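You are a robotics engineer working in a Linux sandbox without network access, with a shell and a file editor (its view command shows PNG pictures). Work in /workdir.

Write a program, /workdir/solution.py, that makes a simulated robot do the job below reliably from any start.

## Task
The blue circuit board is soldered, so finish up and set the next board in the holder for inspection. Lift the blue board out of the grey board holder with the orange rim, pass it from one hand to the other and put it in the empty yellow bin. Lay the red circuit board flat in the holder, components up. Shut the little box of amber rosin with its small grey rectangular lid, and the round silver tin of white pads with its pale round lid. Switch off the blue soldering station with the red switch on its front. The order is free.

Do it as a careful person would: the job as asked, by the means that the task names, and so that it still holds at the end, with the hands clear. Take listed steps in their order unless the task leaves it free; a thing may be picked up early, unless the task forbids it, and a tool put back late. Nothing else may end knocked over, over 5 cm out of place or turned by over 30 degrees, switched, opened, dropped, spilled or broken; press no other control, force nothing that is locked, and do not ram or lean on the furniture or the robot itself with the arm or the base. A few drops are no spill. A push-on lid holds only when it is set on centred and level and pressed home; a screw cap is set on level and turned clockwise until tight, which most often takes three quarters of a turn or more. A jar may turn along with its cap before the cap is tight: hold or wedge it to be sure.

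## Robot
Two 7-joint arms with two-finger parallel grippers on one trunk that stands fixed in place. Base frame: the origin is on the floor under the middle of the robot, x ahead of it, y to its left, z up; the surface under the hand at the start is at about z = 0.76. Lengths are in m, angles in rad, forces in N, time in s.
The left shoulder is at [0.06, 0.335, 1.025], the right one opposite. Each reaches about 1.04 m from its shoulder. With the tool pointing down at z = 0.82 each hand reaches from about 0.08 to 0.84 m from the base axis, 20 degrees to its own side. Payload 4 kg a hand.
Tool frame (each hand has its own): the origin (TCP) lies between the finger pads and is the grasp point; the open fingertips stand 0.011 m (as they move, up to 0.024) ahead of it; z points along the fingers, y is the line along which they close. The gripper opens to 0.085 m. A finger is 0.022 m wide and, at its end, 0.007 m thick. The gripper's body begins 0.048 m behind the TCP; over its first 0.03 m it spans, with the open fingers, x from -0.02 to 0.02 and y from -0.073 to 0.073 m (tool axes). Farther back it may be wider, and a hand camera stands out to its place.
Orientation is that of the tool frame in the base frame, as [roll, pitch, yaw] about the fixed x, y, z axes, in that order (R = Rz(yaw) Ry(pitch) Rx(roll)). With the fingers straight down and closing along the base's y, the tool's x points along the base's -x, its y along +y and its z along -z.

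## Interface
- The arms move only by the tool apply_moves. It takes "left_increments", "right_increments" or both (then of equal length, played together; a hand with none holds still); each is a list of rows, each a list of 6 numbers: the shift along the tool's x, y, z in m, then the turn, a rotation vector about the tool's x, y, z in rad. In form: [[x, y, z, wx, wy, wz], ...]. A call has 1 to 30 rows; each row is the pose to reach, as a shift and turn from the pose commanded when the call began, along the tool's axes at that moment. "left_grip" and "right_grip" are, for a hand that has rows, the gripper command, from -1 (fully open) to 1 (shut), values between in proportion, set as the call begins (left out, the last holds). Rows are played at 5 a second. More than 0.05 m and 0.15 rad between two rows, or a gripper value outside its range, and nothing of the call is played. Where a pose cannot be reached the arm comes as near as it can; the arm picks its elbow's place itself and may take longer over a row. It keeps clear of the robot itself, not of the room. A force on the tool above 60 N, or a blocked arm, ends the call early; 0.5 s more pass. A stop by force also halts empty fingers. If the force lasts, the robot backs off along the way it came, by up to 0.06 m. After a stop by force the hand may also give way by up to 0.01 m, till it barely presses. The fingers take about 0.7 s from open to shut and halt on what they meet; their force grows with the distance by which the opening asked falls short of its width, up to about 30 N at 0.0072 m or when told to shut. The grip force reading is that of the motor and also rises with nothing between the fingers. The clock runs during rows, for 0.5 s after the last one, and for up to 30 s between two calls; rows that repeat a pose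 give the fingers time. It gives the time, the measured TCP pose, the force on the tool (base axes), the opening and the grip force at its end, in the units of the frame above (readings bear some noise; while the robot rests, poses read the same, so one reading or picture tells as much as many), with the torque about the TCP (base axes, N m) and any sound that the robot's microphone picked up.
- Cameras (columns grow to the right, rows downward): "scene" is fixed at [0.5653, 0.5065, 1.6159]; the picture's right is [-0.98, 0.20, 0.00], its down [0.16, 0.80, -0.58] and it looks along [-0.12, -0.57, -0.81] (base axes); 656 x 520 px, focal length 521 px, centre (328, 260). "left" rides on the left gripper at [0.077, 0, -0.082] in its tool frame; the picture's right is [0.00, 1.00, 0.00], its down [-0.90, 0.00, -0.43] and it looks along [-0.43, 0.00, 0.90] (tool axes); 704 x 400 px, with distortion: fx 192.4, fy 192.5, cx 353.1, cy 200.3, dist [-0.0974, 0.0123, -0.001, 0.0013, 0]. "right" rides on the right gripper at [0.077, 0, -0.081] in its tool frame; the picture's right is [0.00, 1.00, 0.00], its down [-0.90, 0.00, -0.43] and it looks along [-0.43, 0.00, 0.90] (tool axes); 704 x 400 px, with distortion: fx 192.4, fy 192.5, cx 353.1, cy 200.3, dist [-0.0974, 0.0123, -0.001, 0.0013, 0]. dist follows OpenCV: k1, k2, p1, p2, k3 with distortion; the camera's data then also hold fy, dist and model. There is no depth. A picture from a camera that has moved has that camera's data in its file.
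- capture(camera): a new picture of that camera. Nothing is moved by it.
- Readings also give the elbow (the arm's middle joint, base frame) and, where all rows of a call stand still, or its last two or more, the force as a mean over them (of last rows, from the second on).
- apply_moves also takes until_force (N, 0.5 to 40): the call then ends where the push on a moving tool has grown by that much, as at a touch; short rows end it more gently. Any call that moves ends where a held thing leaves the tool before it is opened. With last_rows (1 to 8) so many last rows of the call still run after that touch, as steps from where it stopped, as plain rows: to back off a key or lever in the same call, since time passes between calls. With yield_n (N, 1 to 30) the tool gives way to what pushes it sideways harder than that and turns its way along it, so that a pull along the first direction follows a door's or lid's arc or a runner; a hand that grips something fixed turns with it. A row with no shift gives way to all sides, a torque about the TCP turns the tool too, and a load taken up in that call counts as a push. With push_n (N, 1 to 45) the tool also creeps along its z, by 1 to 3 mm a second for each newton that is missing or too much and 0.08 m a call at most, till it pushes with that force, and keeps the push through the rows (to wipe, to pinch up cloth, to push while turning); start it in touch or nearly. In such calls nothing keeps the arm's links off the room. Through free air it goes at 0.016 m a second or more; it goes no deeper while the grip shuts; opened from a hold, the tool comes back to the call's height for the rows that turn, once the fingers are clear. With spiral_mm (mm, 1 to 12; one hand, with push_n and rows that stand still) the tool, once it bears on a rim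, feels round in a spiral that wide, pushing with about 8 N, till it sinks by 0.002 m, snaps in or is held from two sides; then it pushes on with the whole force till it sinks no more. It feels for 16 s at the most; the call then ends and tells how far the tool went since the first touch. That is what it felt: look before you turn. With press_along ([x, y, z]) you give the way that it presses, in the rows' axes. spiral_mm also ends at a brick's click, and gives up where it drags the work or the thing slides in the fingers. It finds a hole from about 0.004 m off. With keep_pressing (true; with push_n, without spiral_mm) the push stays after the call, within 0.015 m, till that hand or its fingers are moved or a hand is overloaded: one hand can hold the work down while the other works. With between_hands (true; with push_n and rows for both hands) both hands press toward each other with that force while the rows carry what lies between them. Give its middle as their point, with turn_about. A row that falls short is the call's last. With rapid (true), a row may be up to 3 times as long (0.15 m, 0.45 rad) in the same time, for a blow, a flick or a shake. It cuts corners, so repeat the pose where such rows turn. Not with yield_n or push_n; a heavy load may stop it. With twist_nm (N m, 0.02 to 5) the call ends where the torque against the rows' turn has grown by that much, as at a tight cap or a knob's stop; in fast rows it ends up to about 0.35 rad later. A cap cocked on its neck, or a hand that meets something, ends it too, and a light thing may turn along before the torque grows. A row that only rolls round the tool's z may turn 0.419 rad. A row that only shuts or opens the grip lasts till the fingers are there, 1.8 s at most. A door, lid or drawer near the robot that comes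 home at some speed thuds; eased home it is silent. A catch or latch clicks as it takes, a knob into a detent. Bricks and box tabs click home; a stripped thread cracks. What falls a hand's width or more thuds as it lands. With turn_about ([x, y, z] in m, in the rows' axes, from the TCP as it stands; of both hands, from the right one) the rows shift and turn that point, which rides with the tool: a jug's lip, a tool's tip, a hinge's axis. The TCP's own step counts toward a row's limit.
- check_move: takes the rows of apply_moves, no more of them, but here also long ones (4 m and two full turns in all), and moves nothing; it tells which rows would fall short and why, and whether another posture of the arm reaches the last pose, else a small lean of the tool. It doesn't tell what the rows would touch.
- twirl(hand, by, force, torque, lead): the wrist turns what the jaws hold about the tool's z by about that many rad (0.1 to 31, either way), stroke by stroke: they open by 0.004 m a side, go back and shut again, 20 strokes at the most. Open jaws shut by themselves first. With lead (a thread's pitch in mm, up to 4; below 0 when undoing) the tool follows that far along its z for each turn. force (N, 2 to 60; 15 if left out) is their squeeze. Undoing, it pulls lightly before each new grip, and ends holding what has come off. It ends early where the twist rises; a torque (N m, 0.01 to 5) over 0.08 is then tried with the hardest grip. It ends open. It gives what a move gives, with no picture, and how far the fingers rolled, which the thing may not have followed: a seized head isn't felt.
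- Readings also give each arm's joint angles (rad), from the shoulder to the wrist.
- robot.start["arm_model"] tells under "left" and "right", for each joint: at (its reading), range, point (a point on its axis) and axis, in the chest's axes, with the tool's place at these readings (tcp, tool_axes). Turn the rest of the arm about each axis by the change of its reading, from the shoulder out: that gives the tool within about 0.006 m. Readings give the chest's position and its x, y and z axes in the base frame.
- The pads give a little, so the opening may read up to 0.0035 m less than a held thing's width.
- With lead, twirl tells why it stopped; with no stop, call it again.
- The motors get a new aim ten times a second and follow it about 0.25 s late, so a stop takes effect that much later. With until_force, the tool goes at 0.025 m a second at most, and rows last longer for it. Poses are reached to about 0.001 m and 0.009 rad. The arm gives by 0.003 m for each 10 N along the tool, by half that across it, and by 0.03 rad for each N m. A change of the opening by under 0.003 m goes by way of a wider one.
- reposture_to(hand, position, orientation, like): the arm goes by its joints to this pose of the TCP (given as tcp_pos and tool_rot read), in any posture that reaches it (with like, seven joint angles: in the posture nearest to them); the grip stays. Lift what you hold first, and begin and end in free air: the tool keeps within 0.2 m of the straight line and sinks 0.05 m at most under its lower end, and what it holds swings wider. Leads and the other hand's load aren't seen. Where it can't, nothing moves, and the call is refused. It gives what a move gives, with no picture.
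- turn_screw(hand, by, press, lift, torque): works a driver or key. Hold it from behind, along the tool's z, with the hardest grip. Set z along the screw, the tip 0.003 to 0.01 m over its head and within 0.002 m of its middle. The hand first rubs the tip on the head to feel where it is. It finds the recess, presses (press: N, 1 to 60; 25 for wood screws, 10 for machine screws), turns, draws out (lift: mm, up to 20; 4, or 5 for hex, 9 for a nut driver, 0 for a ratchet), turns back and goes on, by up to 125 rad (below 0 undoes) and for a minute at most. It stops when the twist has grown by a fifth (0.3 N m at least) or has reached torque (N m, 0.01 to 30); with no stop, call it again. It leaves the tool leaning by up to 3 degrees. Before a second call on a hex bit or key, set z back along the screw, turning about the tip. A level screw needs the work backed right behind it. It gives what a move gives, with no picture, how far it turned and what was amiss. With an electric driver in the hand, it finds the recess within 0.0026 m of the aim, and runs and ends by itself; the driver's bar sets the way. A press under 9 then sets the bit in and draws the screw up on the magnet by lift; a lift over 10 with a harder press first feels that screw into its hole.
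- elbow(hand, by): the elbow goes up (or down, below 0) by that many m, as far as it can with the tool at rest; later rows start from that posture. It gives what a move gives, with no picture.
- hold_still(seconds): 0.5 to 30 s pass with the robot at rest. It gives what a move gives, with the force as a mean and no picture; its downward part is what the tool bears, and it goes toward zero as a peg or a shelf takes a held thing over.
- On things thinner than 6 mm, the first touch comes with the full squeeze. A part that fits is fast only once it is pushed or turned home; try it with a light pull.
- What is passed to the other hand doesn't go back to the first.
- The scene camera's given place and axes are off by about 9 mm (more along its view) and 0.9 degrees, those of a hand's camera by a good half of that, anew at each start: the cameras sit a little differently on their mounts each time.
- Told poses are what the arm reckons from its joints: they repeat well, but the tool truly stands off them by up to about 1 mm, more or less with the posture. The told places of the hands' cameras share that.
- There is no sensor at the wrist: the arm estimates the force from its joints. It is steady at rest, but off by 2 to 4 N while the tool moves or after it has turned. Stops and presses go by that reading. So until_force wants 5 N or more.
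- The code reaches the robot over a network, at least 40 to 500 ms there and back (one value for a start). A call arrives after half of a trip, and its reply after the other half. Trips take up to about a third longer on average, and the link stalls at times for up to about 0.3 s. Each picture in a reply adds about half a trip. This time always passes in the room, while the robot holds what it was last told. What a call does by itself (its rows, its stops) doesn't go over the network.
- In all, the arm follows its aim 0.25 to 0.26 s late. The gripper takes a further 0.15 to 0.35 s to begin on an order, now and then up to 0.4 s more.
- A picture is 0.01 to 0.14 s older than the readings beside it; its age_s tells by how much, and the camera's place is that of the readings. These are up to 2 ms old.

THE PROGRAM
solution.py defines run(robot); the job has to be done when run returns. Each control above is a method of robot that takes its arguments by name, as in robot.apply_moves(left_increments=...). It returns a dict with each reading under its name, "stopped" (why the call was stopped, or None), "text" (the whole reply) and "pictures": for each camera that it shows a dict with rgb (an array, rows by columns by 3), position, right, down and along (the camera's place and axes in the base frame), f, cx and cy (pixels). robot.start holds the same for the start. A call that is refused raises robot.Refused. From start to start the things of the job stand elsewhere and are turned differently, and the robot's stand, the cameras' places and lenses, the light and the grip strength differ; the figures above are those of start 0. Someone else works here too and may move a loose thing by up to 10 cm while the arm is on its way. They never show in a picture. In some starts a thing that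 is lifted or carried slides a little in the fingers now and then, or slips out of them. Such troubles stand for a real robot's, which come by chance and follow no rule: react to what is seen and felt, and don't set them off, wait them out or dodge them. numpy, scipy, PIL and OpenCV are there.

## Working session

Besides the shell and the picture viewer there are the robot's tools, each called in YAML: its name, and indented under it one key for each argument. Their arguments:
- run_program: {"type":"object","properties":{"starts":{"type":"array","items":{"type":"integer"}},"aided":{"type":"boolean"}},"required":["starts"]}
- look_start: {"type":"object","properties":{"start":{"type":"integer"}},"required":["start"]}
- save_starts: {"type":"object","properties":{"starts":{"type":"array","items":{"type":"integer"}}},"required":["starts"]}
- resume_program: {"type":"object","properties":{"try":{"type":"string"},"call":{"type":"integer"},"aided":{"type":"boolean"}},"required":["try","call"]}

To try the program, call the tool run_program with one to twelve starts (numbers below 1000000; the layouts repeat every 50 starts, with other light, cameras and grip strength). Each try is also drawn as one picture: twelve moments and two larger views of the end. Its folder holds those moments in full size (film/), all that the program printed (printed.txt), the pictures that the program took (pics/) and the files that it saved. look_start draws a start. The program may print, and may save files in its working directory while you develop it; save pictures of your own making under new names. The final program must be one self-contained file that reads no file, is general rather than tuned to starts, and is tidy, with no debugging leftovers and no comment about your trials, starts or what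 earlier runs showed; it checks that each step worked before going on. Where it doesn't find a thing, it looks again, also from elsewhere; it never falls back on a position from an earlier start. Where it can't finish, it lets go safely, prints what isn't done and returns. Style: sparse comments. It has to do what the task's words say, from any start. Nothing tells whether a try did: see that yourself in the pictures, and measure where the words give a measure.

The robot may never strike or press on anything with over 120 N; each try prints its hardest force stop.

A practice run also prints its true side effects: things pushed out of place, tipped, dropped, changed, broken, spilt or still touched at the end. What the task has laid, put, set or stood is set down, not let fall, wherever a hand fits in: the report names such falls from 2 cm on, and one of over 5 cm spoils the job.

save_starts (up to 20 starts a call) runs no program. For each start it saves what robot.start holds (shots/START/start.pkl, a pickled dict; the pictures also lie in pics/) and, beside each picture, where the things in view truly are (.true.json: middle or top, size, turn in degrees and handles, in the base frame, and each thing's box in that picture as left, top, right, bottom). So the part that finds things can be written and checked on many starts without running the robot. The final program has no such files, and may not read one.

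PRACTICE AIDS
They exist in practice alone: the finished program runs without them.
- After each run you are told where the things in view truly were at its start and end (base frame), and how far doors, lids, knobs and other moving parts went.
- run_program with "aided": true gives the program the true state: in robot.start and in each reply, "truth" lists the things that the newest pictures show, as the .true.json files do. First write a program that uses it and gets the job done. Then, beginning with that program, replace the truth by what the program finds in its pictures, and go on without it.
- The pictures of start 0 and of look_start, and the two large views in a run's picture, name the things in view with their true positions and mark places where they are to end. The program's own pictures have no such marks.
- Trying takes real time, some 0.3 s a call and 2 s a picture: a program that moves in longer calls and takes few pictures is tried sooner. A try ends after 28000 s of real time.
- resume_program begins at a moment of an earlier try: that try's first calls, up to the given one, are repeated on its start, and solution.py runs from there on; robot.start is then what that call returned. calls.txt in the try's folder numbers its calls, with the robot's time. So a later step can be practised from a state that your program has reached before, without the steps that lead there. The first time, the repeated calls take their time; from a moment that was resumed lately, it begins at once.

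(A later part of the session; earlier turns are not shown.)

View /workdir/v/a.png

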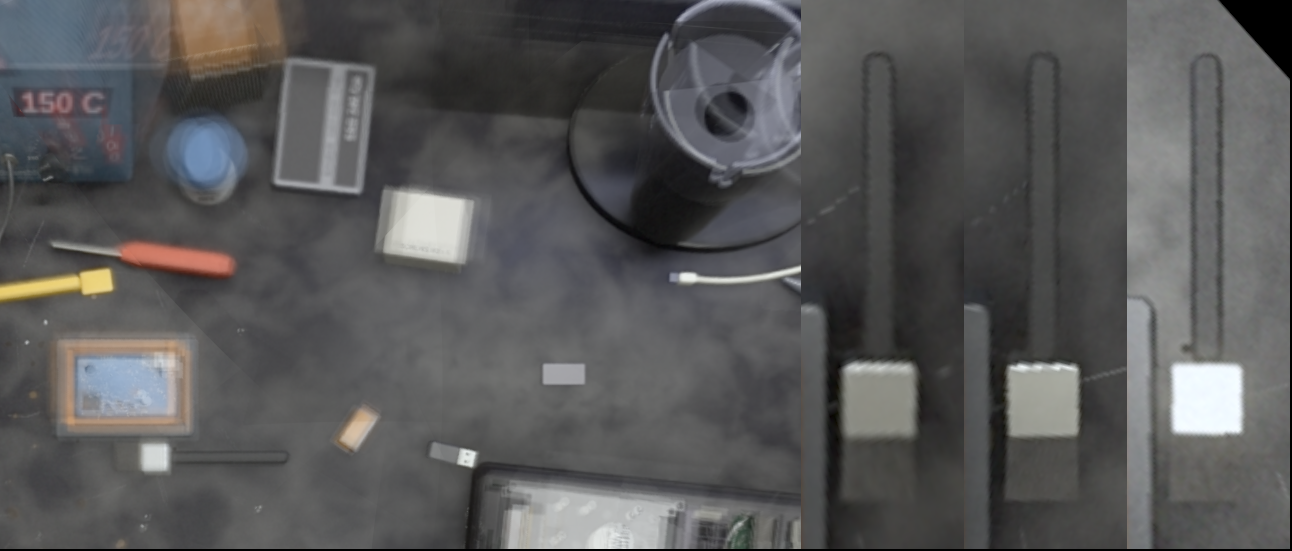

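```bash
cd /workdir && ls && wc -l src/*.py && cat src/a_geometry.py src/b_hand.py
```

```text
dev
ed.py
lg.sh
mk.sh
mont.py
pics
pr.sh
rel.py
res.py
runs
shots
solution.py
src
start0
summ.py
v
   78 src/a_geometry.py
  185 src/b_hand.py
  107 src/c_camera.py
  187 src/d_things.py
  232 src/e_bench.py
  278 src/g_job.py
 1067 total
"""Finish up at the soldering bench: swap the boards, shut both containers, switch the station off.

Poses are 4x4 frames in the base frame. A thing's frame lies in the middle of its underside.
"""
import itertools

import cv2
import numpy as np
from scipy import ndimage
from scipy.optimize import least_squares
from scipy.spatial.transform import Rotation

TABLE = 0.76
PI = np.pi
FLIP = np.diag([-1.0, 1.0, -1.0, 1.0])
norm, inv = np.linalg.norm, np.linalg.inv


class Setback(Exception):
    """A step did not go as planned; it may be tried again after a new look."""


# ---------------------------------------------------------------- geometry

def shift(x=0.0, y=0.0, z=0.0):
    frame = np.eye(4)
    frame[:3, 3] = x, y, z
    return frame


def turn(x=0.0, y=0.0, z=0.0):
    frame = np.eye(4)
    frame[:3, :3] = cv2.Rodrigues(np.array([x, y, z], float))[0]
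    return frame


def nudge(six):
    return shift(*six[:3]) @ turn(*six[3:])


def six_of(frame):
    return np.r_[frame[:3, 3], Rotation.from_matrix(frame[:3, :3]).as_rotvec()]


def at(frame, points=(0.0, 0.0, 0.0)):
    return np.asarray(points) @ frame[:3, :3].T + frame[:3, 3]


def wrap(angle):
    return (angle + PI) % (2 * PI) - PI


def bearing(vector):
    return np.arctan2(vector[1], vector[0])


def yaw_of(frame):
    return bearing(frame[:, 0])


def tilt_of(frame):
    return np.arccos(np.clip(frame[2, 2], -1, 1))


def down(position, yaw, tilt=0.0):
    """Fingers down, the camera behind them as seen along yaw; tilt > 0 lowers the camera."""
    return shift(*position) @ turn(z=yaw) @ turn(y=-tilt) @ FLIP


def at_height(frame, z):
    return shift(z=z - frame[2, 3]) @ frame


def tip(width):
    """How far the fingertips stand ahead of the TCP at this opening."""
    return 0.0111 + 0.955 * (np.sqrt(0.0571 ** 2 - (width / 2 - 0.0049) ** 2) - 0.043)


# ---------------------------------------------------------------- arms

def finger_points(width, side):
    """Cross-sections of one finger in the tool frame, from its tip to its knuckle."""
    knuckle = 0.063 - 0.38 * width
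    levels = [(0.011, 0.007, tip(width)), (0.011, 0.013, tip(width) - 0.02), (0.0135, 0.027, tip(width) - 0.045),
              (0.02, knuckle, -0.05), (0.02, knuckle, -0.07)]
    return np.array([[(x, side * (width / 2 + y), z) for x in (-half, half) for y in (0, thick)]
                     for half, thick, z in levels])


def hand_points(width):
    """Points on the whole hand in the tool frame: fingers, wrist, camera and its mount."""
    fingers = [np.linspace(a, b, 4).reshape(-1, 3) for side in (-1, 1)
               for levels in [finger_points(width, side)] for a, b in zip(levels, levels[1:])]
    wrist = [(0.046 * np.cos(a), 0.046 * np.sin(a), -z) for a in np.arange(12) * PI / 6 for z in np.arange(0.08, 0.36, 0.025)]
    blocks = [(x, side * y, -z) for side in (-1, 0, 1) for x, y, z in
              [(-0.055, 0.025, 0.075), (-0.055, 0.025, 0.11), (0.06, 0.018, 0.08), (0.085, 0.018, 0.068),
               (0.105, 0.018, 0.085), (0.11, 0.018, 0.115), (0.085, 0.046, 0.135), (0.085, 0.046, 0.165)]]
    return np.vstack([*fingers, wrist, blocks])


class Chain:
    """Kinematics of one arm."""

    def __init__(self, model, chest):
        self.home = np.array(model["at"])
        self.low = np.array(model["range"])[:, 0] + 0.15
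        self.high = np.array(model["range"])[:, 1] - (0.15, 0.15, 0.15, 0.05, 0.15, 0.15, 0.15)
        self.points = at(chest, model["point"])
        self.axes = np.array(model["axis"]) @ chest[:3, :3].T
        self.tool = chest @ shift(*model["tcp"])
        self.tool[:3, :3] = Rotation.from_matrix(chest[:3, :3] @ np.array(model["tool_axes"]).T).as_matrix()
        self.shoulder = self.points[1]

    def forward(self, angles):
        moved, points, axes = np.eye(4), [], []
        for point, axis, angle in zip(self.points, self.axes, angles - self.home):
            points.append(at(moved, point))
            axes.append(moved[:3, :3] @ axis)
            moved = moved @ turn(*axis * angle)
            moved[:3, 3] += points[-1] - at(moved, point)
        return moved @ self.tool, np.array(points), np.array(axes)

    def heading(self, frame):
        return bearing(at(frame, (0, 0, -0.31)) - self.shoulder)

    def split(self, frame):
        """A tool pose as position, lean and yaw, the yaw unwound as the last joint's range asks."""
        x, y, z, w = Rotation.from_matrix((frame @ FLIP)[:3, :3]).as_quat()
        heading = self.heading(frame)
        yaw = heading + (2 * np.arctan2(z, w) - heading) % (2 * PI)
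        return np.r_[at(frame), six_of(frame @ FLIP @ turn(z=-yaw))[3:5], yaw]

    def solve(self, frame):
        """Joint angles with the elbow up and the forearm untwisted, or None if the pose is out of easy reach."""
        heading, side = self.heading(frame), self.axes[0, 2]
        roll = (self.split(frame)[5] - heading - PI) * self.axes[6, 2]
        angles = np.array([heading * side, 0.7, 0.0, 1.2, 0.0, 1.0, roll])
        for _ in range(40):
            tool, points, axes = self.forward(angles)
            miss = np.r_[at(frame) - at(tool), 0.3 * six_of(frame @ inv(tool))[3:]]
            if norm(miss) < 2e-4:
                return angles
            jacobian = np.vstack([np.cross(axes, at(tool) - points).T, 0.3 * axes.T])
            jacobian[:, 4] = 0
            step = jacobian.T @ np.linalg.solve(jacobian @ jacobian.T + 1e-4 * np.eye(6), miss)
            angles = np.clip(angles + step / max(1, abs(step).max() / 0.4), self.low, self.high)
        return None


class Hand:
    def __init__(self, robot, side, readings):
        self.robot, self.side, self.readings = robot, side, readings
        chest = shift(*readings["chest position"])
        chest[:3, :3] = np.array(readings["chest axes"]).T
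        self.chain = Chain(readings["arm_model"][side], chest)
        self.aim = self.pose
        self.mount = np.zeros(6)
        self.heard = []
        self.survey = []
        self.load = self.held = self.held_width = None

    @property
    def pose(self):
        frame = shift(*self.readings[self.side + "_tcp_pos"])
        frame[:3, :3] = Rotation.from_euler("xyz", self.readings[self.side + "_tool_rot"]).as_matrix()
        return frame

    @property
    def width(self):
        return self.readings[self.side + "_width"]

    @property
    def angles(self):
        return np.array(self.readings[self.side + "_joint angles"])

    def call(self, control, **arguments):
        try:
            reply = getattr(self.robot, control)(**arguments)
        except self.robot.Refused as refusal:
            raise Setback(f"{control} was refused: {refusal}") from refusal
        self.readings.update(reply)
        self.heard += [line for line in reply["text"].splitlines() if line.startswith("heard")]
        return reply

    def play(self, frames, opening=None, **options):
        """Run through the poses, one a row. Returns why the robot stopped early, or None."""
        if opening is not None:
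            options[self.side + "_grip"] = float(np.clip(1 - 2 * opening / 0.085, -1, 1))
        for first in range(0, len(frames), 30):
            part = frames[first:first + 30]
            options[self.side + "_increments"] = [six_of(inv(self.aim) @ frame).tolist() for frame in part]
            stopped = self.call("apply_moves", **options)["stopped"]
            self.aim = part[-1] if not stopped and self.is_at(part[-1], 0.002) else self.pose
            if stopped or self.aim is not part[-1]:
                return stopped
        return None

    def is_at(self, frame, within):
        miss = six_of(inv(frame) @ self.pose)
        return norm(miss[:3]) < within and norm(miss[3:]) < 12 * within

    def line(self, goal, step, swing=0.13, begin=None):
        begin, end = self.chain.split(self.aim if begin is None else begin), self.chain.split(goal)
        wound = self.chain.heading(self.aim) + PI + self.angles[6] * self.chain.axes[6, 2]
        begin[5] = wound + wrap(begin[5] - wound)
        rows = int(max(norm((end - begin)[:3]) / step, norm((end - begin)[3:]) / swing)) + 1
        return [shift(*p[:3]) @ turn(*p[3:5]) @ turn(z=p[5]) @ FLIP for p in np.linspace(begin, end, rows + 1)[1:]]

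    def move(self, goal, step=0.03, opening=None, swing=0.13):
        stopped = self.play(self.line(goal, step, swing) + [goal], opening)
        if not stopped and not self.is_at(goal, 0.002):
            stopped = self.play(self.line(goal, step) + [goal])
        if stopped or not self.is_at(goal, 0.004):
            raise Setback(f"the {self.side} hand did not arrive ({stopped or 'out of reach'})")

    def settle(self, goal):
        """Move there, then cancel what the joints' friction leaves over by coming down anew."""
        self.move(goal, 0.015)
        for _ in range(2):
            miss = (at(goal, (0, 0, 0.02)) - at(self.pose, (0, 0, 0.02)))[:2]
            if norm(miss) > 0.0005:
                self.play([shift(*miss, z) @ self.aim for z in (0.008, 0.008, 0.004, 0, 0)])

    def rise(self, z, step=0.03):
        if self.pose[2, 3] < z - 0.002:
            self.play(self.line(at_height(self.aim, z), step))

    def feel(self, goal, force=5, step=0.002):
        """Move slowly toward the goal; true if something was touched on the way."""
        return self.play(self.line(goal, step, 0.03), until_force=force) is not None

    def grip(self, opening):
        self.play([self.aim] * 3, opening)
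        return self.width

    def press(self, force):
        self.play([self.aim] * 8, push_n=force)

    def reposture(self, goal, stray):
        """Go by the joints to the usual posture, unless the tool would stray too far from the line."""
        angles = self.chain.solve(goal)
        if angles is None or norm(at(self.chain.forward((angles + self.angles) / 2)[0] - (goal + self.pose) / 2)) > stray:
            return False
        try:
            stopped = self.call("reposture_to", hand=self.side, position=at(goal).tolist(), like=angles.tolist(),
                                orientation=Rotation.from_matrix(goal[:3, :3]).as_euler("xyz").tolist())["stopped"]
        except Setback:
            return False
        self.aim = self.pose if stopped else goal
        if stopped:
            raise Setback(f"the {self.side} hand was stopped: {stopped}")
        return True

    def swing(self, goal):
        """A long move through free air, in stretches that keep the posture from drifting."""
        for frame in self.line(goal, 0.13, 0.45):
            if not self.reposture(frame, 0.02):
                self.move(frame)

    def reaches(self, *frames):
        return all(self.chain.solve(frame) is not None for frame in frames)
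```

```bash
cd /workdir && cat src/c_camera.py src/d_things.py
```

```text
# ---------------------------------------------------------------- cameras

class View:
    """One picture of a hand's camera."""

    def __init__(self, hand, picture):
        self.hand, self.tool, self.width = hand, hand.pose, hand.width
        self.told = shift(*picture["position"])
        self.told[:3, :3] = Rotation.from_matrix(np.array([picture[k] for k in ("right", "down", "along")]).T).as_matrix()
        self.lens = np.array([[picture["f"], 0, picture["cx"]], [0, picture["fy"], picture["cy"]], [0, 0, 1]])
        self.distortion = np.array(picture["dist"], float)
        rgb = np.asarray(picture["rgb"], np.float32)
        cast = np.median((rgb / (rgb.mean(2, keepdims=True) + 1e-3))[:240:4, ::4], (0, 1))
        self.rgb = rgb / np.clip(cast, 0.8, 1.2)
        self.take_mount()

    def take_mount(self):
        self.frame = self.told @ nudge(self.hand.mount)
        self.open = np.zeros(self.rgb.shape[:2], np.float32)
        self.open[3:int(self.project(at(self.tool, (0.02, 0, -0.048)))[1]), 3:-3] = 1
        for side in (-1, 1):
            levels = finger_points(self.width, side)
            for pair in zip(levels, levels[1:]):
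                self.hide(at(self.tool, np.vstack(pair)))

    def hide(self, points):
        hull = cv2.convexHull(np.round(self.project(points)).astype(np.int32))
        cv2.fillConvexPoly(self.open, hull, 0)
        cv2.polylines(self.open, [hull], True, 0, 5)

    def project(self, points):
        x, y, z = np.moveaxis(at(inv(self.frame), points), -1, 0)
        z = np.maximum(z, np.hypot(x, y) / 3.2 + 1e-9)
        x, y = x / z, y / z
        k1, k2, p1, p2, k3 = self.distortion
        r = x * x + y * y
        gain = 1 + r * (k1 + r * (k2 + r * k3))
        bent = np.stack([x * gain + 2 * p1 * x * y + p2 * (r + 2 * x * x),
                         y * gain + 2 * p2 * x * y + p1 * (r + 2 * y * y)], -1)
        return bent * np.diag(self.lens)[:2] + self.lens[:2, 2]

    def detail(self, points):
        sight = points - at(self.frame)
        return (abs(sight[..., 2]) + 0.01) / norm(sight, axis=-1) ** 3

    def rays(self, pixels):
        """Unit rays in the camera's frame."""
        flat = cv2.undistortPointsIter(np.array(pixels, float).reshape(-1, 1, 2), self.lens, self.distortion,
                                       None, None, (3, 60, 1e-9)).reshape(-1, 2)
        rays = np.c_[flat, np.ones(len(flat))]
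        return rays / norm(rays, axis=1, keepdims=True)


def sample(image, pixels):
    return cv2.remap(image, pixels.astype(np.float32), None, cv2.INTER_LINEAR)


def grid(plane, half, cell):
    x, y = (np.arange(-round(h / cell), round(h / cell) + 1) * cell for h in np.broadcast_to(half, 2))
    return at(plane, np.stack(np.broadcast_arrays(x[:, None], y, 0.0), -1))


def fuse(views, points, feature):
    """A feature of the colours at these points, as a mean in which near and square-on views count most."""
    total = weights = 0
    for view in views:
        pixels = view.project(points)
        weight = sample(view.open, pixels) * view.detail(points) ** 1.5
        total, weights = total + feature(sample(view.rgb, pixels)) * weight, weights + weight
    return (total / np.where(weights > 0, weights, np.nan)).astype(np.float32)


def calibrate(views):
    """How the camera truly sits on its mount, from bench features seen in several views."""
    sift, features, pairs = cv2.SIFT_create(contrastThreshold=0.02), [], []
    for view in views:
        eye = view.frame
        cell = (eye[2, 3] - TABLE) / 250
        points = grid(shift(*at(eye, (0, 0, 200 * cell))[:2], TABLE + 0.005), 350 * cell, cell)
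        pixels = view.project(points)
        top = np.clip(sample(view.rgb.mean(2), pixels), 0, 255).astype(np.uint8)
        keys, codes = sift.detectAndCompute(top, sample(cv2.erode(view.open, np.ones((25, 25))), pixels).astype(np.uint8))
        if len(keys) > 10:
            places = points[0, 0] + np.array([(key.pt[1] - 0.25, key.pt[0] - 0.25, 0) for key in keys]) * cell
            features.append((view.told, places, view.rays(view.project(places)), codes))
    for index, (eye, places, rays, codes) in enumerate(features):
        for eye2, places2, rays2, codes2 in features[:index]:
            same = np.array([(a.queryIdx, a.trainIdx) for a, b in cv2.BFMatcher().knnMatch(codes, codes2, k=2)
                             if a.distance < 0.7 * b.distance and norm(places[a.queryIdx] - places2[a.trainIdx]) < 0.03])
            if len(same) > 5 and norm(at(eye) - at(eye2)) > 0.03:
                pairs.append((eye, rays[same[:, 0]], eye2, rays2[same[:, 1]]))

    def misses(mount):
        out = [mount[:3] * 60, mount[3:] * 30]
        for eye, rays, eye2, rays2 in pairs:
            eye, eye2 = eye @ nudge(mount), eye2 @ nudge(mount)
            a, b, base = rays @ eye[:3, :3].T, rays2 @ eye2[:3, :3].T, at(eye2) - at(eye)
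            out.append(200 * np.cross(a, b) @ base / np.hypot(norm(np.cross(base, a), axis=1), norm(np.cross(base, b), axis=1)))
        return np.concatenate(out)

    rough = least_squares(misses, np.zeros(6), loss="soft_l1", x_scale=0.01)
    fine = least_squares(misses, rough.x, loss="cauchy", f_scale=0.3, x_scale=0.01)
    if (abs(fine.fun) < 0.6).sum() < 100:
        raise Setback("the camera's mount could not be measured")
    return fine.x


# ---------------------------------------------------------------- things

class Thing:
    """A rectangle or disc of one colour, `top` above the thing's underside.

    hue is (degrees, spread), or None for what is merely paler than the bench. Where the sides
    have that colour too, it reaches down to the height `skirt`. The thing counts as seen when
    the share `sure` of its outline matches.
    """

    def __init__(self, name, size, top, hue=None, skirt=None, body=None, sure=0.8):
        self.name, self.top, self.hue, self.sure = name, top, hue, sure
        self.round = np.isscalar(size)
        self.half = np.broadcast_to(size, 2) / 2
        self.skirt = top if skirt is None else skirt
        self.body = np.array(body or (*2 * self.half, top))

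    def outline(self, count):
        """Points on the edge and their outward normals."""
        if self.round:
            angles = np.arange(count) * 2 * PI / count
            normals = np.c_[np.cos(angles), np.sin(angles), np.zeros(count)]
            return normals * self.half[0], normals
        along = np.tile(np.linspace(-0.8, 0.8, count // 4), 4)[:, None]
        normals = np.repeat([(1.0, 0, 0), (0, 1, 0), (-1, 0, 0), (0, -1, 0)], count // 4, axis=0)
        return (normals + along * normals[:, [1, 0, 2]]) * (*self.half, 0), normals

    def strength(self, rgb):
        if self.hue is None:
            return rgb.min(-1)
        hue, saturation, value = cv2.split(cv2.cvtColor(rgb, cv2.COLOR_RGB2HSV))
        off = abs((hue - self.hue[0] + 180) % 360 - 180)
        return np.clip(2.5 - 2 * off / self.hue[1], 0, 1) * saturation * value

    def strength_in_glare(self, rgb):
        return self.strength(rgb) + (0 if self.hue is None else np.maximum(rgb.min(-1) - 140, 0))

    def likeness(self, rgb):
        if self.hue is None:
            return 2.5 * np.log(self.strength(rgb) + 8)
        return np.clip((self.strength(rgb) / (rgb.max(-1) + 15) - 0.12) / 0.25, 0, 1)

    def distance(self, pose, points):
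        local = at(inv(pose @ shift(z=self.body[2] / 2)), points)
        flat = norm(local[..., :2], axis=-1, keepdims=True) if self.round else abs(local[..., :2])
        beyond = np.concatenate([flat - self.body[:flat.shape[-1]] / 2, abs(local[..., 2:]) - self.body[2] / 2], -1)
        return norm(np.maximum(beyond, 0), axis=-1) + np.minimum(beyond.max(-1), 0)


BLUE = Thing("blue board", (0.076, 0.046), 0.0016, (212, 22), sure=0.6)
RED = Thing("red board", (0.0693, 0.0525), 0.0016, (358, 18), sure=0.55)
HOLDER = Thing("board holder", (0.0922, 0.0617), 0.020, (27, 12), skirt=0.017, body=(0.11, 0.08, 0.026), sure=0.65)
BIN = Thing("yellow bin", (0.18, 0.125), 0.06, (49, 13), skirt=0.0, sure=0.7)
TIN = Thing("tin", 0.0591, 0.022, body=(0.063, 0.063, 0.026), sure=0.6)
TIN_LID = Thing("tin lid", 0.0625, 0.003, sure=0.7)
ROSIN = Thing("rosin box", (0.031, 0.0139), 0.0125, (28, 18), body=(0.034, 0.017, 0.013))
ROSIN_LID = Thing("rosin lid", (0.0337, 0.0168), 0.004)
STATION = Thing("soldering station", (0.135, 0.112), 0.09, (208, 22), skirt=0.002, sure=0.5)
SWITCH = Thing("red switch", (0.021, 0.0125), 0.004, (0, 20), sure=0.6)
MONITOR = Thing("monitor", (0.03, 0.46), 0.28)

BED = 0.014
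BIN_FLOOR = 0.004


def scan(views, thing, plane, half, count=5):
    """The likeliest poses of the thing on a plane, by how well its outline shows."""
    cell = max(0.0015, thing.half[0] / 20)
    picture = fuse(views, grid(plane @ shift(z=thing.top), half + thing.half[0] * 1.5, cell), thing.likeness)
    picture = cv2.GaussianBlur(picture, (0, 0), 0.7)
    points, normals = thing.outline(24)
    pad = int(norm(thing.half) / cell) + 3
    padded = np.pad(picture, pad, mode="edge")

    def seen_at(offsets):
        return [padded[i:i + picture.shape[0], j:j + picture.shape[1]]
                for i, j in np.round(offsets[:, :2] / cell).astype(int) + pad]

    best, yaws = np.full(picture.shape, -9.0), np.zeros(picture.shape)
    for yaw in [0.0] if thing.round else np.arange(0, PI, 1.75 * cell / thing.half[0]):
        inner, outer = (seen_at(at(turn(z=yaw), points + side * 1.5 * cell * normals)) for side in (-1, 1))
        steps = [cv2.patchNaNs(np.minimum(a - b, 1 + 0.05 * (a - b)), 0.15) for a, b in zip(inner, outer)]
        sides = np.array([sum(steps[k:k + 3]) / 3 for k in range(0, 24, 3)])
        score = 0.7 * sides.mean(0) + 0.3 * sides.min(0)
        yaws[score > best] = yaw
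        best = np.maximum(best, score)
    peaks = np.argwhere((best == ndimage.maximum_filter(best, 11)) & (best > 0.2))
    peaks = sorted(peaks, key=lambda peak: -best[tuple(peak)])[:count]
    return [plane @ shift(*(peak - np.array(picture.shape) // 2) * cell) @ turn(z=yaws[tuple(peak)]) for peak in peaks]


def find_edges(view, thing, pose, span):
    """Outline points in view, where their edge lies in the picture, its normal, and whether there is one."""
    points, normals = thing.outline(64)
    facing = ((at(inv(pose) @ view.frame) - points) * normals).sum(1) > 0
    points[:, 2] = np.where(facing, thing.skirt, thing.top)
    pixels = view.project(at(pose, points))
    along = view.project(at(pose, points + 1e-4 * np.cross((0, 0, 1), normals))) - pixels
    along /= norm(along, axis=1, keepdims=True) + 1e-12
    outward = along[:, ::-1] * (-1, 1)
    offsets = np.arange(-span - 2, span + 2.1, 0.25)
    line = pixels[:, None] + offsets[:, None] * outward[:, None]
    profile = thing.strength_in_glare(sum(sample(view.rgb, line + k * along[:, None]) for k in (-1, 0, 1)) / 3)
    fall = profile[:, :-8] - profile[:, 8:]
    level = profile[:, :-8] + profile[:, 8:] if thing.hue is None else profile.max(1, keepdims=True)
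    contrast = (fall / (level + 25))[:, 4:-4]
    window = contrast.argmax(1)[:, None] + np.arange(9)
    weights = np.take_along_axis(np.maximum(fall, 1e-3), window, 1) ** 2
    found = (weights * offsets[window + 4]).sum(1) / weights.sum(1)
    shown = sample(view.open, pixels[None])[0] > 0.99
    return points[shown], (pixels + found[:, None] * outward)[shown], outward[shown], contrast.max(1)[shown] > 0.05


LYING = (0.02, 0.02, 0.0003, 0.001, 0.001, 0.5)
ASKEW = (0.02, 0.02, 0.004, 0.1, 0.1, 0.5)


def fit(views, thing, guess, slack=LYING, held=False):
    """Refine a pose on the thing's edges. Returns it with the share of the outline that matches.

    A held thing's pose is in the tool frame. slack tells how far each of its six ways may give.
    """
    carriers = [view.tool if held else np.eye(4) for view in views]
    change = np.zeros(6)

    def misses(six):
        return np.concatenate([((view.project(at(carrier @ guess @ nudge(six), points)) - pixels) * normals).sum(1)
                               for view, carrier, (points, pixels, normals, _) in zip(views, carriers, edges)])

    for span in (max(3, 70 * thing.half[0]), 2.5, 1.5):
        edges = [find_edges(view, thing, carrier @ guess @ nudge(change), span) for view, carrier in zip(views, carriers)]
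        real = np.concatenate([edge[3] for edge in edges])
        change = least_squares(lambda six: np.r_[np.arctan(misses(six)[real] * 2 / span) * span / 2, six / slack],
                               change, x_scale=0.01, max_nfev=12).x
    matching = real & (abs(misses(change)) < max(0.9, 25 * thing.half[0]))
    return guess @ nudge(change), matching.sum() / max(len(matching), 32)


def best_views(views, pose, count=3):
    def worth(view):
        return view.detail(at(pose)) * sample(view.open, view.project(at(pose))[None, None])[0, 0]
    return sorted(views, key=worth)[-count:]


def search(views, thing, plane, half, slack=LYING):
    """The best pose of the thing within `half` of the plane's origin, with its matching share."""
    fits = [fit(best_views(views, guess), thing, guess, slack) for guess in scan(views, thing, plane, np.array(half))]
    ranked = [(share - 0.06 * rank, rank) for rank, (_, share) in enumerate(fits)]
    return fits[max(ranked)[1]] if fits else (None, 0.0)


def capacitor(board):
    return np.array([0.009 - board.half[0], board.half[1] - 0.008, 0.0])


def right_way_round(views, board, pose):
    """A board's outline leaves a half turn open: its bright socket and dark chip settle it."""
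    def brightness(frame):
        spot = frame @ shift(*board.half - 0.009, 0.005)
        return np.nanmean(fuse(best_views(views, pose), grid(spot, 0.002, 0.001), lambda rgb: np.log(rgb[..., 1] + 8)))
    return max((pose, pose @ turn(z=PI)), key=brightness)


def find_monitor(views):
    """The monitor's pose from the lower edge of its lit screen, or None. Its y runs to the left end."""
    screen_height, border, best = TABLE + 0.08, 0.02, np.zeros((0, 3))
    for view in views:
        lit = cv2.morphologyEx((view.rgb.min(2) > 150).astype(np.uint8), cv2.MORPH_OPEN, np.ones((5, 5)))
        _, labels, stats, _ = cv2.connectedComponentsWithStats(lit)
        for label in np.flatnonzero(stats[:, cv2.CC_STAT_AREA] > 9000)[1:]:
            edge = cv2.findContours((labels == label).astype(np.uint8), cv2.RETR_EXTERNAL, cv2.CHAIN_APPROX_NONE)[0][0]
            rays = view.rays(edge) @ view.frame[:3, :3].T
            rays = rays[rays[:, 2] < -0.15]
            points = at(view.frame) + rays * (screen_height - view.frame[2, 3]) / rays[:, 2:]
            for a, b in zip(points[::10], points[40::10]):
                across = np.cross(b - a, (0, 0, 1)) / (norm(b - a) + 1e-9)
                behind = (points - a) @ across * np.sign(across[0])
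                if abs(across[0]) > 0.8 and (behind < -0.01).mean() < 0.05 and (abs(behind) < 0.003).sum() > len(best):
                    best = points[abs(behind) < 0.003]
    if len(best) < 80:
        return None
    yaw = -np.arctan(np.polyfit(best[:, 1], best[:, 0], 1)[0])
    line = shift(*best.mean(0)) @ turn(z=yaw)
    left_end = at(inv(line), best)[:, 1].max() + border
    return line @ shift(MONITOR.half[0] - 0.002, left_end - MONITOR.half[1], -0.03)
```

```bash
cd /workdir && cat src/e_bench.py
```

```text
# ---------------------------------------------------------------- looking, picking and carrying

SAFE = 0.89
PARK = {"left": down((0.36, 0.47, 1.02), 1.5), "right": down((0.38, -0.45, 1.02), -1.5)}
SURVEY = {
    "left": [(0.42, 0.33, 0.97, 0.5, 0), (0.42, 0.10, 0.92, 0.3, 0), (0.58, 0.12, 0.90, 0.8, 0),
             (0.42, 0.05, 0.89, 1.5, 0), (0.55, 0.18, 0.90, 2.3, 0), (0.60, 0.12, 0.90, PI, -0.9),
             (0.50, 0.10, 0.89, PI, -0.4), (0.42, 0.20, 0.94, 4.3, 0)],
    "right": [(0.45, -0.05, 0.90, -0.2, 0), (0.60, -0.10, 0.90, -0.4, 0), (0.60, -0.28, 0.90, -0.6, 0),
              (0.56, -0.36, 0.90, -1.6, 0), (0.52, -0.20, 0.89, -2.4, 0), (0.60, -0.12, 0.89, PI, -0.9),
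              (0.52, -0.25, 0.89, PI, -0.4), (0.50, 0.0, 0.90, -4.3, 0)],
}
WHOLE_BENCH = (0.6, 0.02), (0.42, 0.58)


class Bench:
    def __init__(self, robot):
        readings = dict(robot.start)
        self.left, self.right = self.hands = Hand(robot, "left", readings), Hand(robot, "right", readings)
        self.places = {}

    def park(self, hand):
        if not hand.is_at(PARK[hand.side], 0.01):
            hand.rise(0.96)
            hand.swing(PARK[hand.side])
        if abs(hand.angles[[2, 4]]).max() > 0.5:
            hand.reposture(PARK[hand.side], 0.2)

    def use(self, hand):
        self.park(self.left if hand is self.right else self.right)
        return hand

    def hand_for(self, *things):
        for hand in self.hands:
            if hand.load in things:
                return hand
        spots = np.array([at(self.whereabouts(thing)) for thing in things])
        return self.use(min(self.hands, key=lambda hand: abs(norm(spots - hand.chain.shoulder, axis=1) - 0.53).max()))

    def clearance(self, frames, width, ignore=(), load=np.zeros((0, 3))):
        """The least distance between the known things and a hand at any of these poses."""
        shape = np.vstack([hand_points(width), load])
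        points = np.vstack([at(frame, shape) for frame in frames])
        return min([thing.distance(pose, points).min() for thing, pose in self.places.items() if thing not in ignore] + [1.0])

    def travel(self, hand, goal, opening=None):
        """Bring an empty hand to the goal from above."""
        hand.rise(SAFE)
        above = at_height(goal, max(SAFE, goal[2, 3]))
        if self.clearance(hand.line(above, 0.03), hand.width) < 0.005:
            for frame in (hand.aim, above):
                hand.move(shift(x=-0.1) @ frame, 0.04)
        hand.swing(above)
        hand.move(goal, opening=opening)

    def carry(self, hand, goal, ignore=()):
        """Bring the load to the goal, no higher than it takes to clear what is in the way."""
        corners = at(hand.held, hand.load.outline(24)[0] * 1.1)
        ends = [shift(z=TABLE + 0.04 - at(frame, corners)[:, 2].min()) @ frame for frame in (hand.aim, goal)]
        for extra in np.arange(0, 0.09, 0.01):
            begin, end = (at_height(frame, max(frame[2, 3], low[2, 3] + extra)) for frame, low in zip((hand.aim, goal), ends))
            if self.clearance(hand.line(end, 0.015, begin=begin), hand.width, (hand.load, *ignore), corners) > 0.008:
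                break
        hand.move(begin)
        hand.swing(end)
        hand.move(goal)

    def look(self, hand):
        return View(hand, hand.call("capture", camera=hand.side)["pictures"][hand.side])

    def look_past_load(self, hand):
        view = self.look(hand)
        if hand.load:
            view.hide(at(view.tool @ hand.held, hand.load.outline(64)[0] * 1.1))
        return view

    def survey(self, hand):
        """Picture the bench from many sides; the first time, also measure the camera's mount."""
        self.use(hand).rise(SAFE)
        if not hand.load:
            hand.grip(0.085)
        views = []
        for *position, yaw, tilt in SURVEY[hand.side]:
            hand.swing(down(position, yaw, tilt))
            views.append(self.look_past_load(hand))
        if not hand.survey:
            hand.mount = calibrate(views)
            for view in views:
                view.take_mount()
        hand.survey = views

    def recognise(self, views, thing, middle, half, askew=False):
        """Search the views for the thing and note its place. Returns its pose, or None."""
        levels = {BLUE: (BED, 0.0, BIN_FLOOR)}.get(thing, (0.0,))
        tries = [(z, LYING) for z in levels] + [(z, ASKEW) for z in (0.005, 0.014, 0.023, 0.032) if askew]
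        pose, share = None, 0.0
        for z, slack in tries:
            pose, share = max((pose, share), search(views, thing, shift(*middle, TABLE + z), half, slack), key=lambda found: found[1])
            if share > (thing.sure + 0.9) / 2:
                break
        if share < thing.sure:
            return None
        self.places[thing] = right_way_round(views, thing, pose) if thing in (BLUE, RED) else pose
        return self.places[thing]

    def whereabouts(self, thing):
        """Where the thing was last seen; a thing that is lost is sought all over the bench."""
        for hand in sorted(self.hands, key=lambda hand: hand.is_at(PARK[hand.side], 0.01)):
            if thing not in self.places:
                self.survey(hand)
                self.recognise(hand.survey, thing, *WHOLE_BENCH, askew=True)
        if thing not in self.places:
            raise Setback(f"the {thing.name} is nowhere to be seen")
        return self.places[thing]

    def viewpoints(self, hand, spot, yaw):
        """Two poses side by side from which the camera sees the spot, as near to this yaw as may be."""
        homeward = (hand.chain.shoulder - spot)[:2] / norm((hand.chain.shoulder - spot)[:2])
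        for back in (0, 0.04, -0.04, 0.08, -0.08, 0.12, 0.17):
            for swing in (0, 0.4, -0.4, 0.9, -0.9, 1.5, -1.5, 2.3, -2.3):
                middle = down((*spot[:2] + back * homeward, SAFE), yaw + swing) @ shift(x=-0.06 if hand.load else 0)
                pair = [middle @ shift(y=-0.03), middle @ shift(y=0.03)]
                if at(inv(middle), spot)[0] > -0.015 and self.clearance(pair, 0.085) > 0.012 and hand.reaches(*pair):
                    return pair
        raise Setback("there is no place to look from")

    def inspect(self, hand, spot, yaw=None):
        views = []
        for frame in self.viewpoints(hand, spot, hand.chain.split(hand.aim)[5] if yaw is None else yaw):
            self.travel(hand, frame, None if hand.load else 0.085)
            views.append(self.look_past_load(hand))
        return views

    def locate(self, hand, thing, yaw=None):
        """Look at the thing closely; if it is not there, look from another side, then everywhere."""
        yaw = hand.chain.split(hand.aim)[5] if yaw is None else yaw
        for _ in range(2):
            spot = at(self.whereabouts(thing))
            self.use(hand)
            for swing in (0.0, 1.6):
                views = self.inspect(hand, spot, yaw + swing)
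                pose = self.recognise(views, thing, spot[:2], 0.13, askew=True)
                if pose is not None and norm((at(pose) - spot)[:2]) > 0.02:
                    views = self.inspect(hand, at(pose), yaw + swing)
                    pose = self.recognise(views, thing, at(pose)[:2], 0.03, askew=True)
                if pose is not None:
                    return pose, views
            del self.places[thing]
        raise Setback(f"the {thing.name} could not be made out")

    def choose(self, hand, frames, width, ignore=(), extra=None):
        """Index of the reachable pose with the most room around it and the least turning to get there."""
        now = hand.chain.split(hand.aim)[5]
        costs = []
        for index, frame in enumerate(frames):
            room = self.clearance([frame, at_height(frame, SAFE)], width, ignore)
            cost = 0.05 * abs(hand.chain.split(frame)[5] - now) + 100 * max(0.0, 0.015 - room)
            costs.append((cost + (extra[index] if extra else 0), index, room))
        for _, index, room in sorted(costs):
            if room > -0.002 and hand.reaches(frames[index], at_height(frames[index], SAFE - 0.02)):
                return index
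        return None

    def pick(self, hand, thing, grips, opening, width, costs=None):
        """Take the thing by one of the grips: tool poses in its frame, for the fingers shut on it."""
        pose = self.whereabouts(thing)
        index = self.choose(hand, [pose @ grip for grip in grips], opening, (thing, HOLDER), costs)
        pose, views = self.locate(hand, thing, None if index is None else hand.chain.split(pose @ grips[index])[5])
        index = self.choose(hand, [pose @ grip for grip in grips], opening, (thing, HOLDER), costs)
        if index is None:
            raise Setback(f"the {thing.name} cannot be reached")
        grip = grips[index]
        self.travel(hand, shift(z=0.03) @ pose @ grip, opening)
        views.append(self.look(hand))
        if fit(views[-1:], thing, pose)[1] < 0.7 * thing.sure:
            raise Setback(f"the {thing.name} is no longer where it was")
        pose = self.places[thing] = fit(views, thing, pose)[0]

        hand.settle(shift(z=0.009) @ pose @ grip)
        goal = shift(z=-0.009) @ hand.aim
        growth = tip(width) - tip(opening)
        if hand.feel(shift(z=-growth - (0.004 if thing.hue is None else 0.001)) @ goal):
            goal = at_height(goal, hand.pose[2, 3] + growth + 0.0004)
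        hand.move(goal)
        if hand.pose[2, 3] > (pose @ grip)[2, 3] + 0.0025:
            raise Setback(f"the fingers met something beside the {thing.name}")
        if abs(hand.grip(0) - width) > 0.003:
            hand.grip(opening)
            raise Setback(f"the fingers missed the {thing.name}")
        hand.load, hand.held, hand.held_width = thing, inv(hand.pose) @ pose, hand.width
        hand.move(shift(z=0.012) @ hand.aim, 0.005)

    def check_load(self, hand):
        """False if the load is gone; it is then taken to lie under the hand."""
        if hand.load and hand.width < hand.held_width - 0.004:
            self.places[hand.load] = shift(*at(hand.pose @ hand.held)[:2], TABLE)
            hand.load = None
        return hand.load is not None

    def measure_load(self, hand, view):
        """Find how the load sits in the fingers now."""
        thing = hand.load
        if not self.check_load(hand):
            raise Setback(f"the {thing.name} has slipped out")
        if thing.hue is None:
            slips = [shift(x=x) for x in (0, 0.003, -0.003, 0.006, -0.006)]
            slack = (0.01, 0.01, 0.0002, 0.005, 0.005, 0.005)
        else:
            slips = [shift(x=x) @ turn(z=a) for a in (0, 0.1, -0.1, 0.22, -0.22) for x in (0, 0.004, -0.004)]
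            slack = (0.01, 0.01, 0.0005, 0.02, 0.02, 0.5)
        best, best_share = hand.held, 0.0
        for slip in slips:
            held, share = fit([view], thing, slip @ hand.held, slack, held=True)
            if share > best_share + 0.1:
                best, best_share = held, share
        if best_share > 0.4:
            hand.held = best

    def let_go(self, hand):
        self.places[hand.load] = hand.pose @ hand.held
        hand.load = None
        hand.grip(hand.width + 0.011)
        hand.play(hand.line(shift(z=0.03) @ hand.aim, 0.008))

    def put_back(self, hand):
        """Set the load down where it was taken from."""
        goal = self.places[hand.load] @ inv(hand.held)
        self.carry(hand, shift(z=0.015) @ goal)
        hand.feel(shift(z=-0.07) @ goal)
        self.let_go(hand)
```

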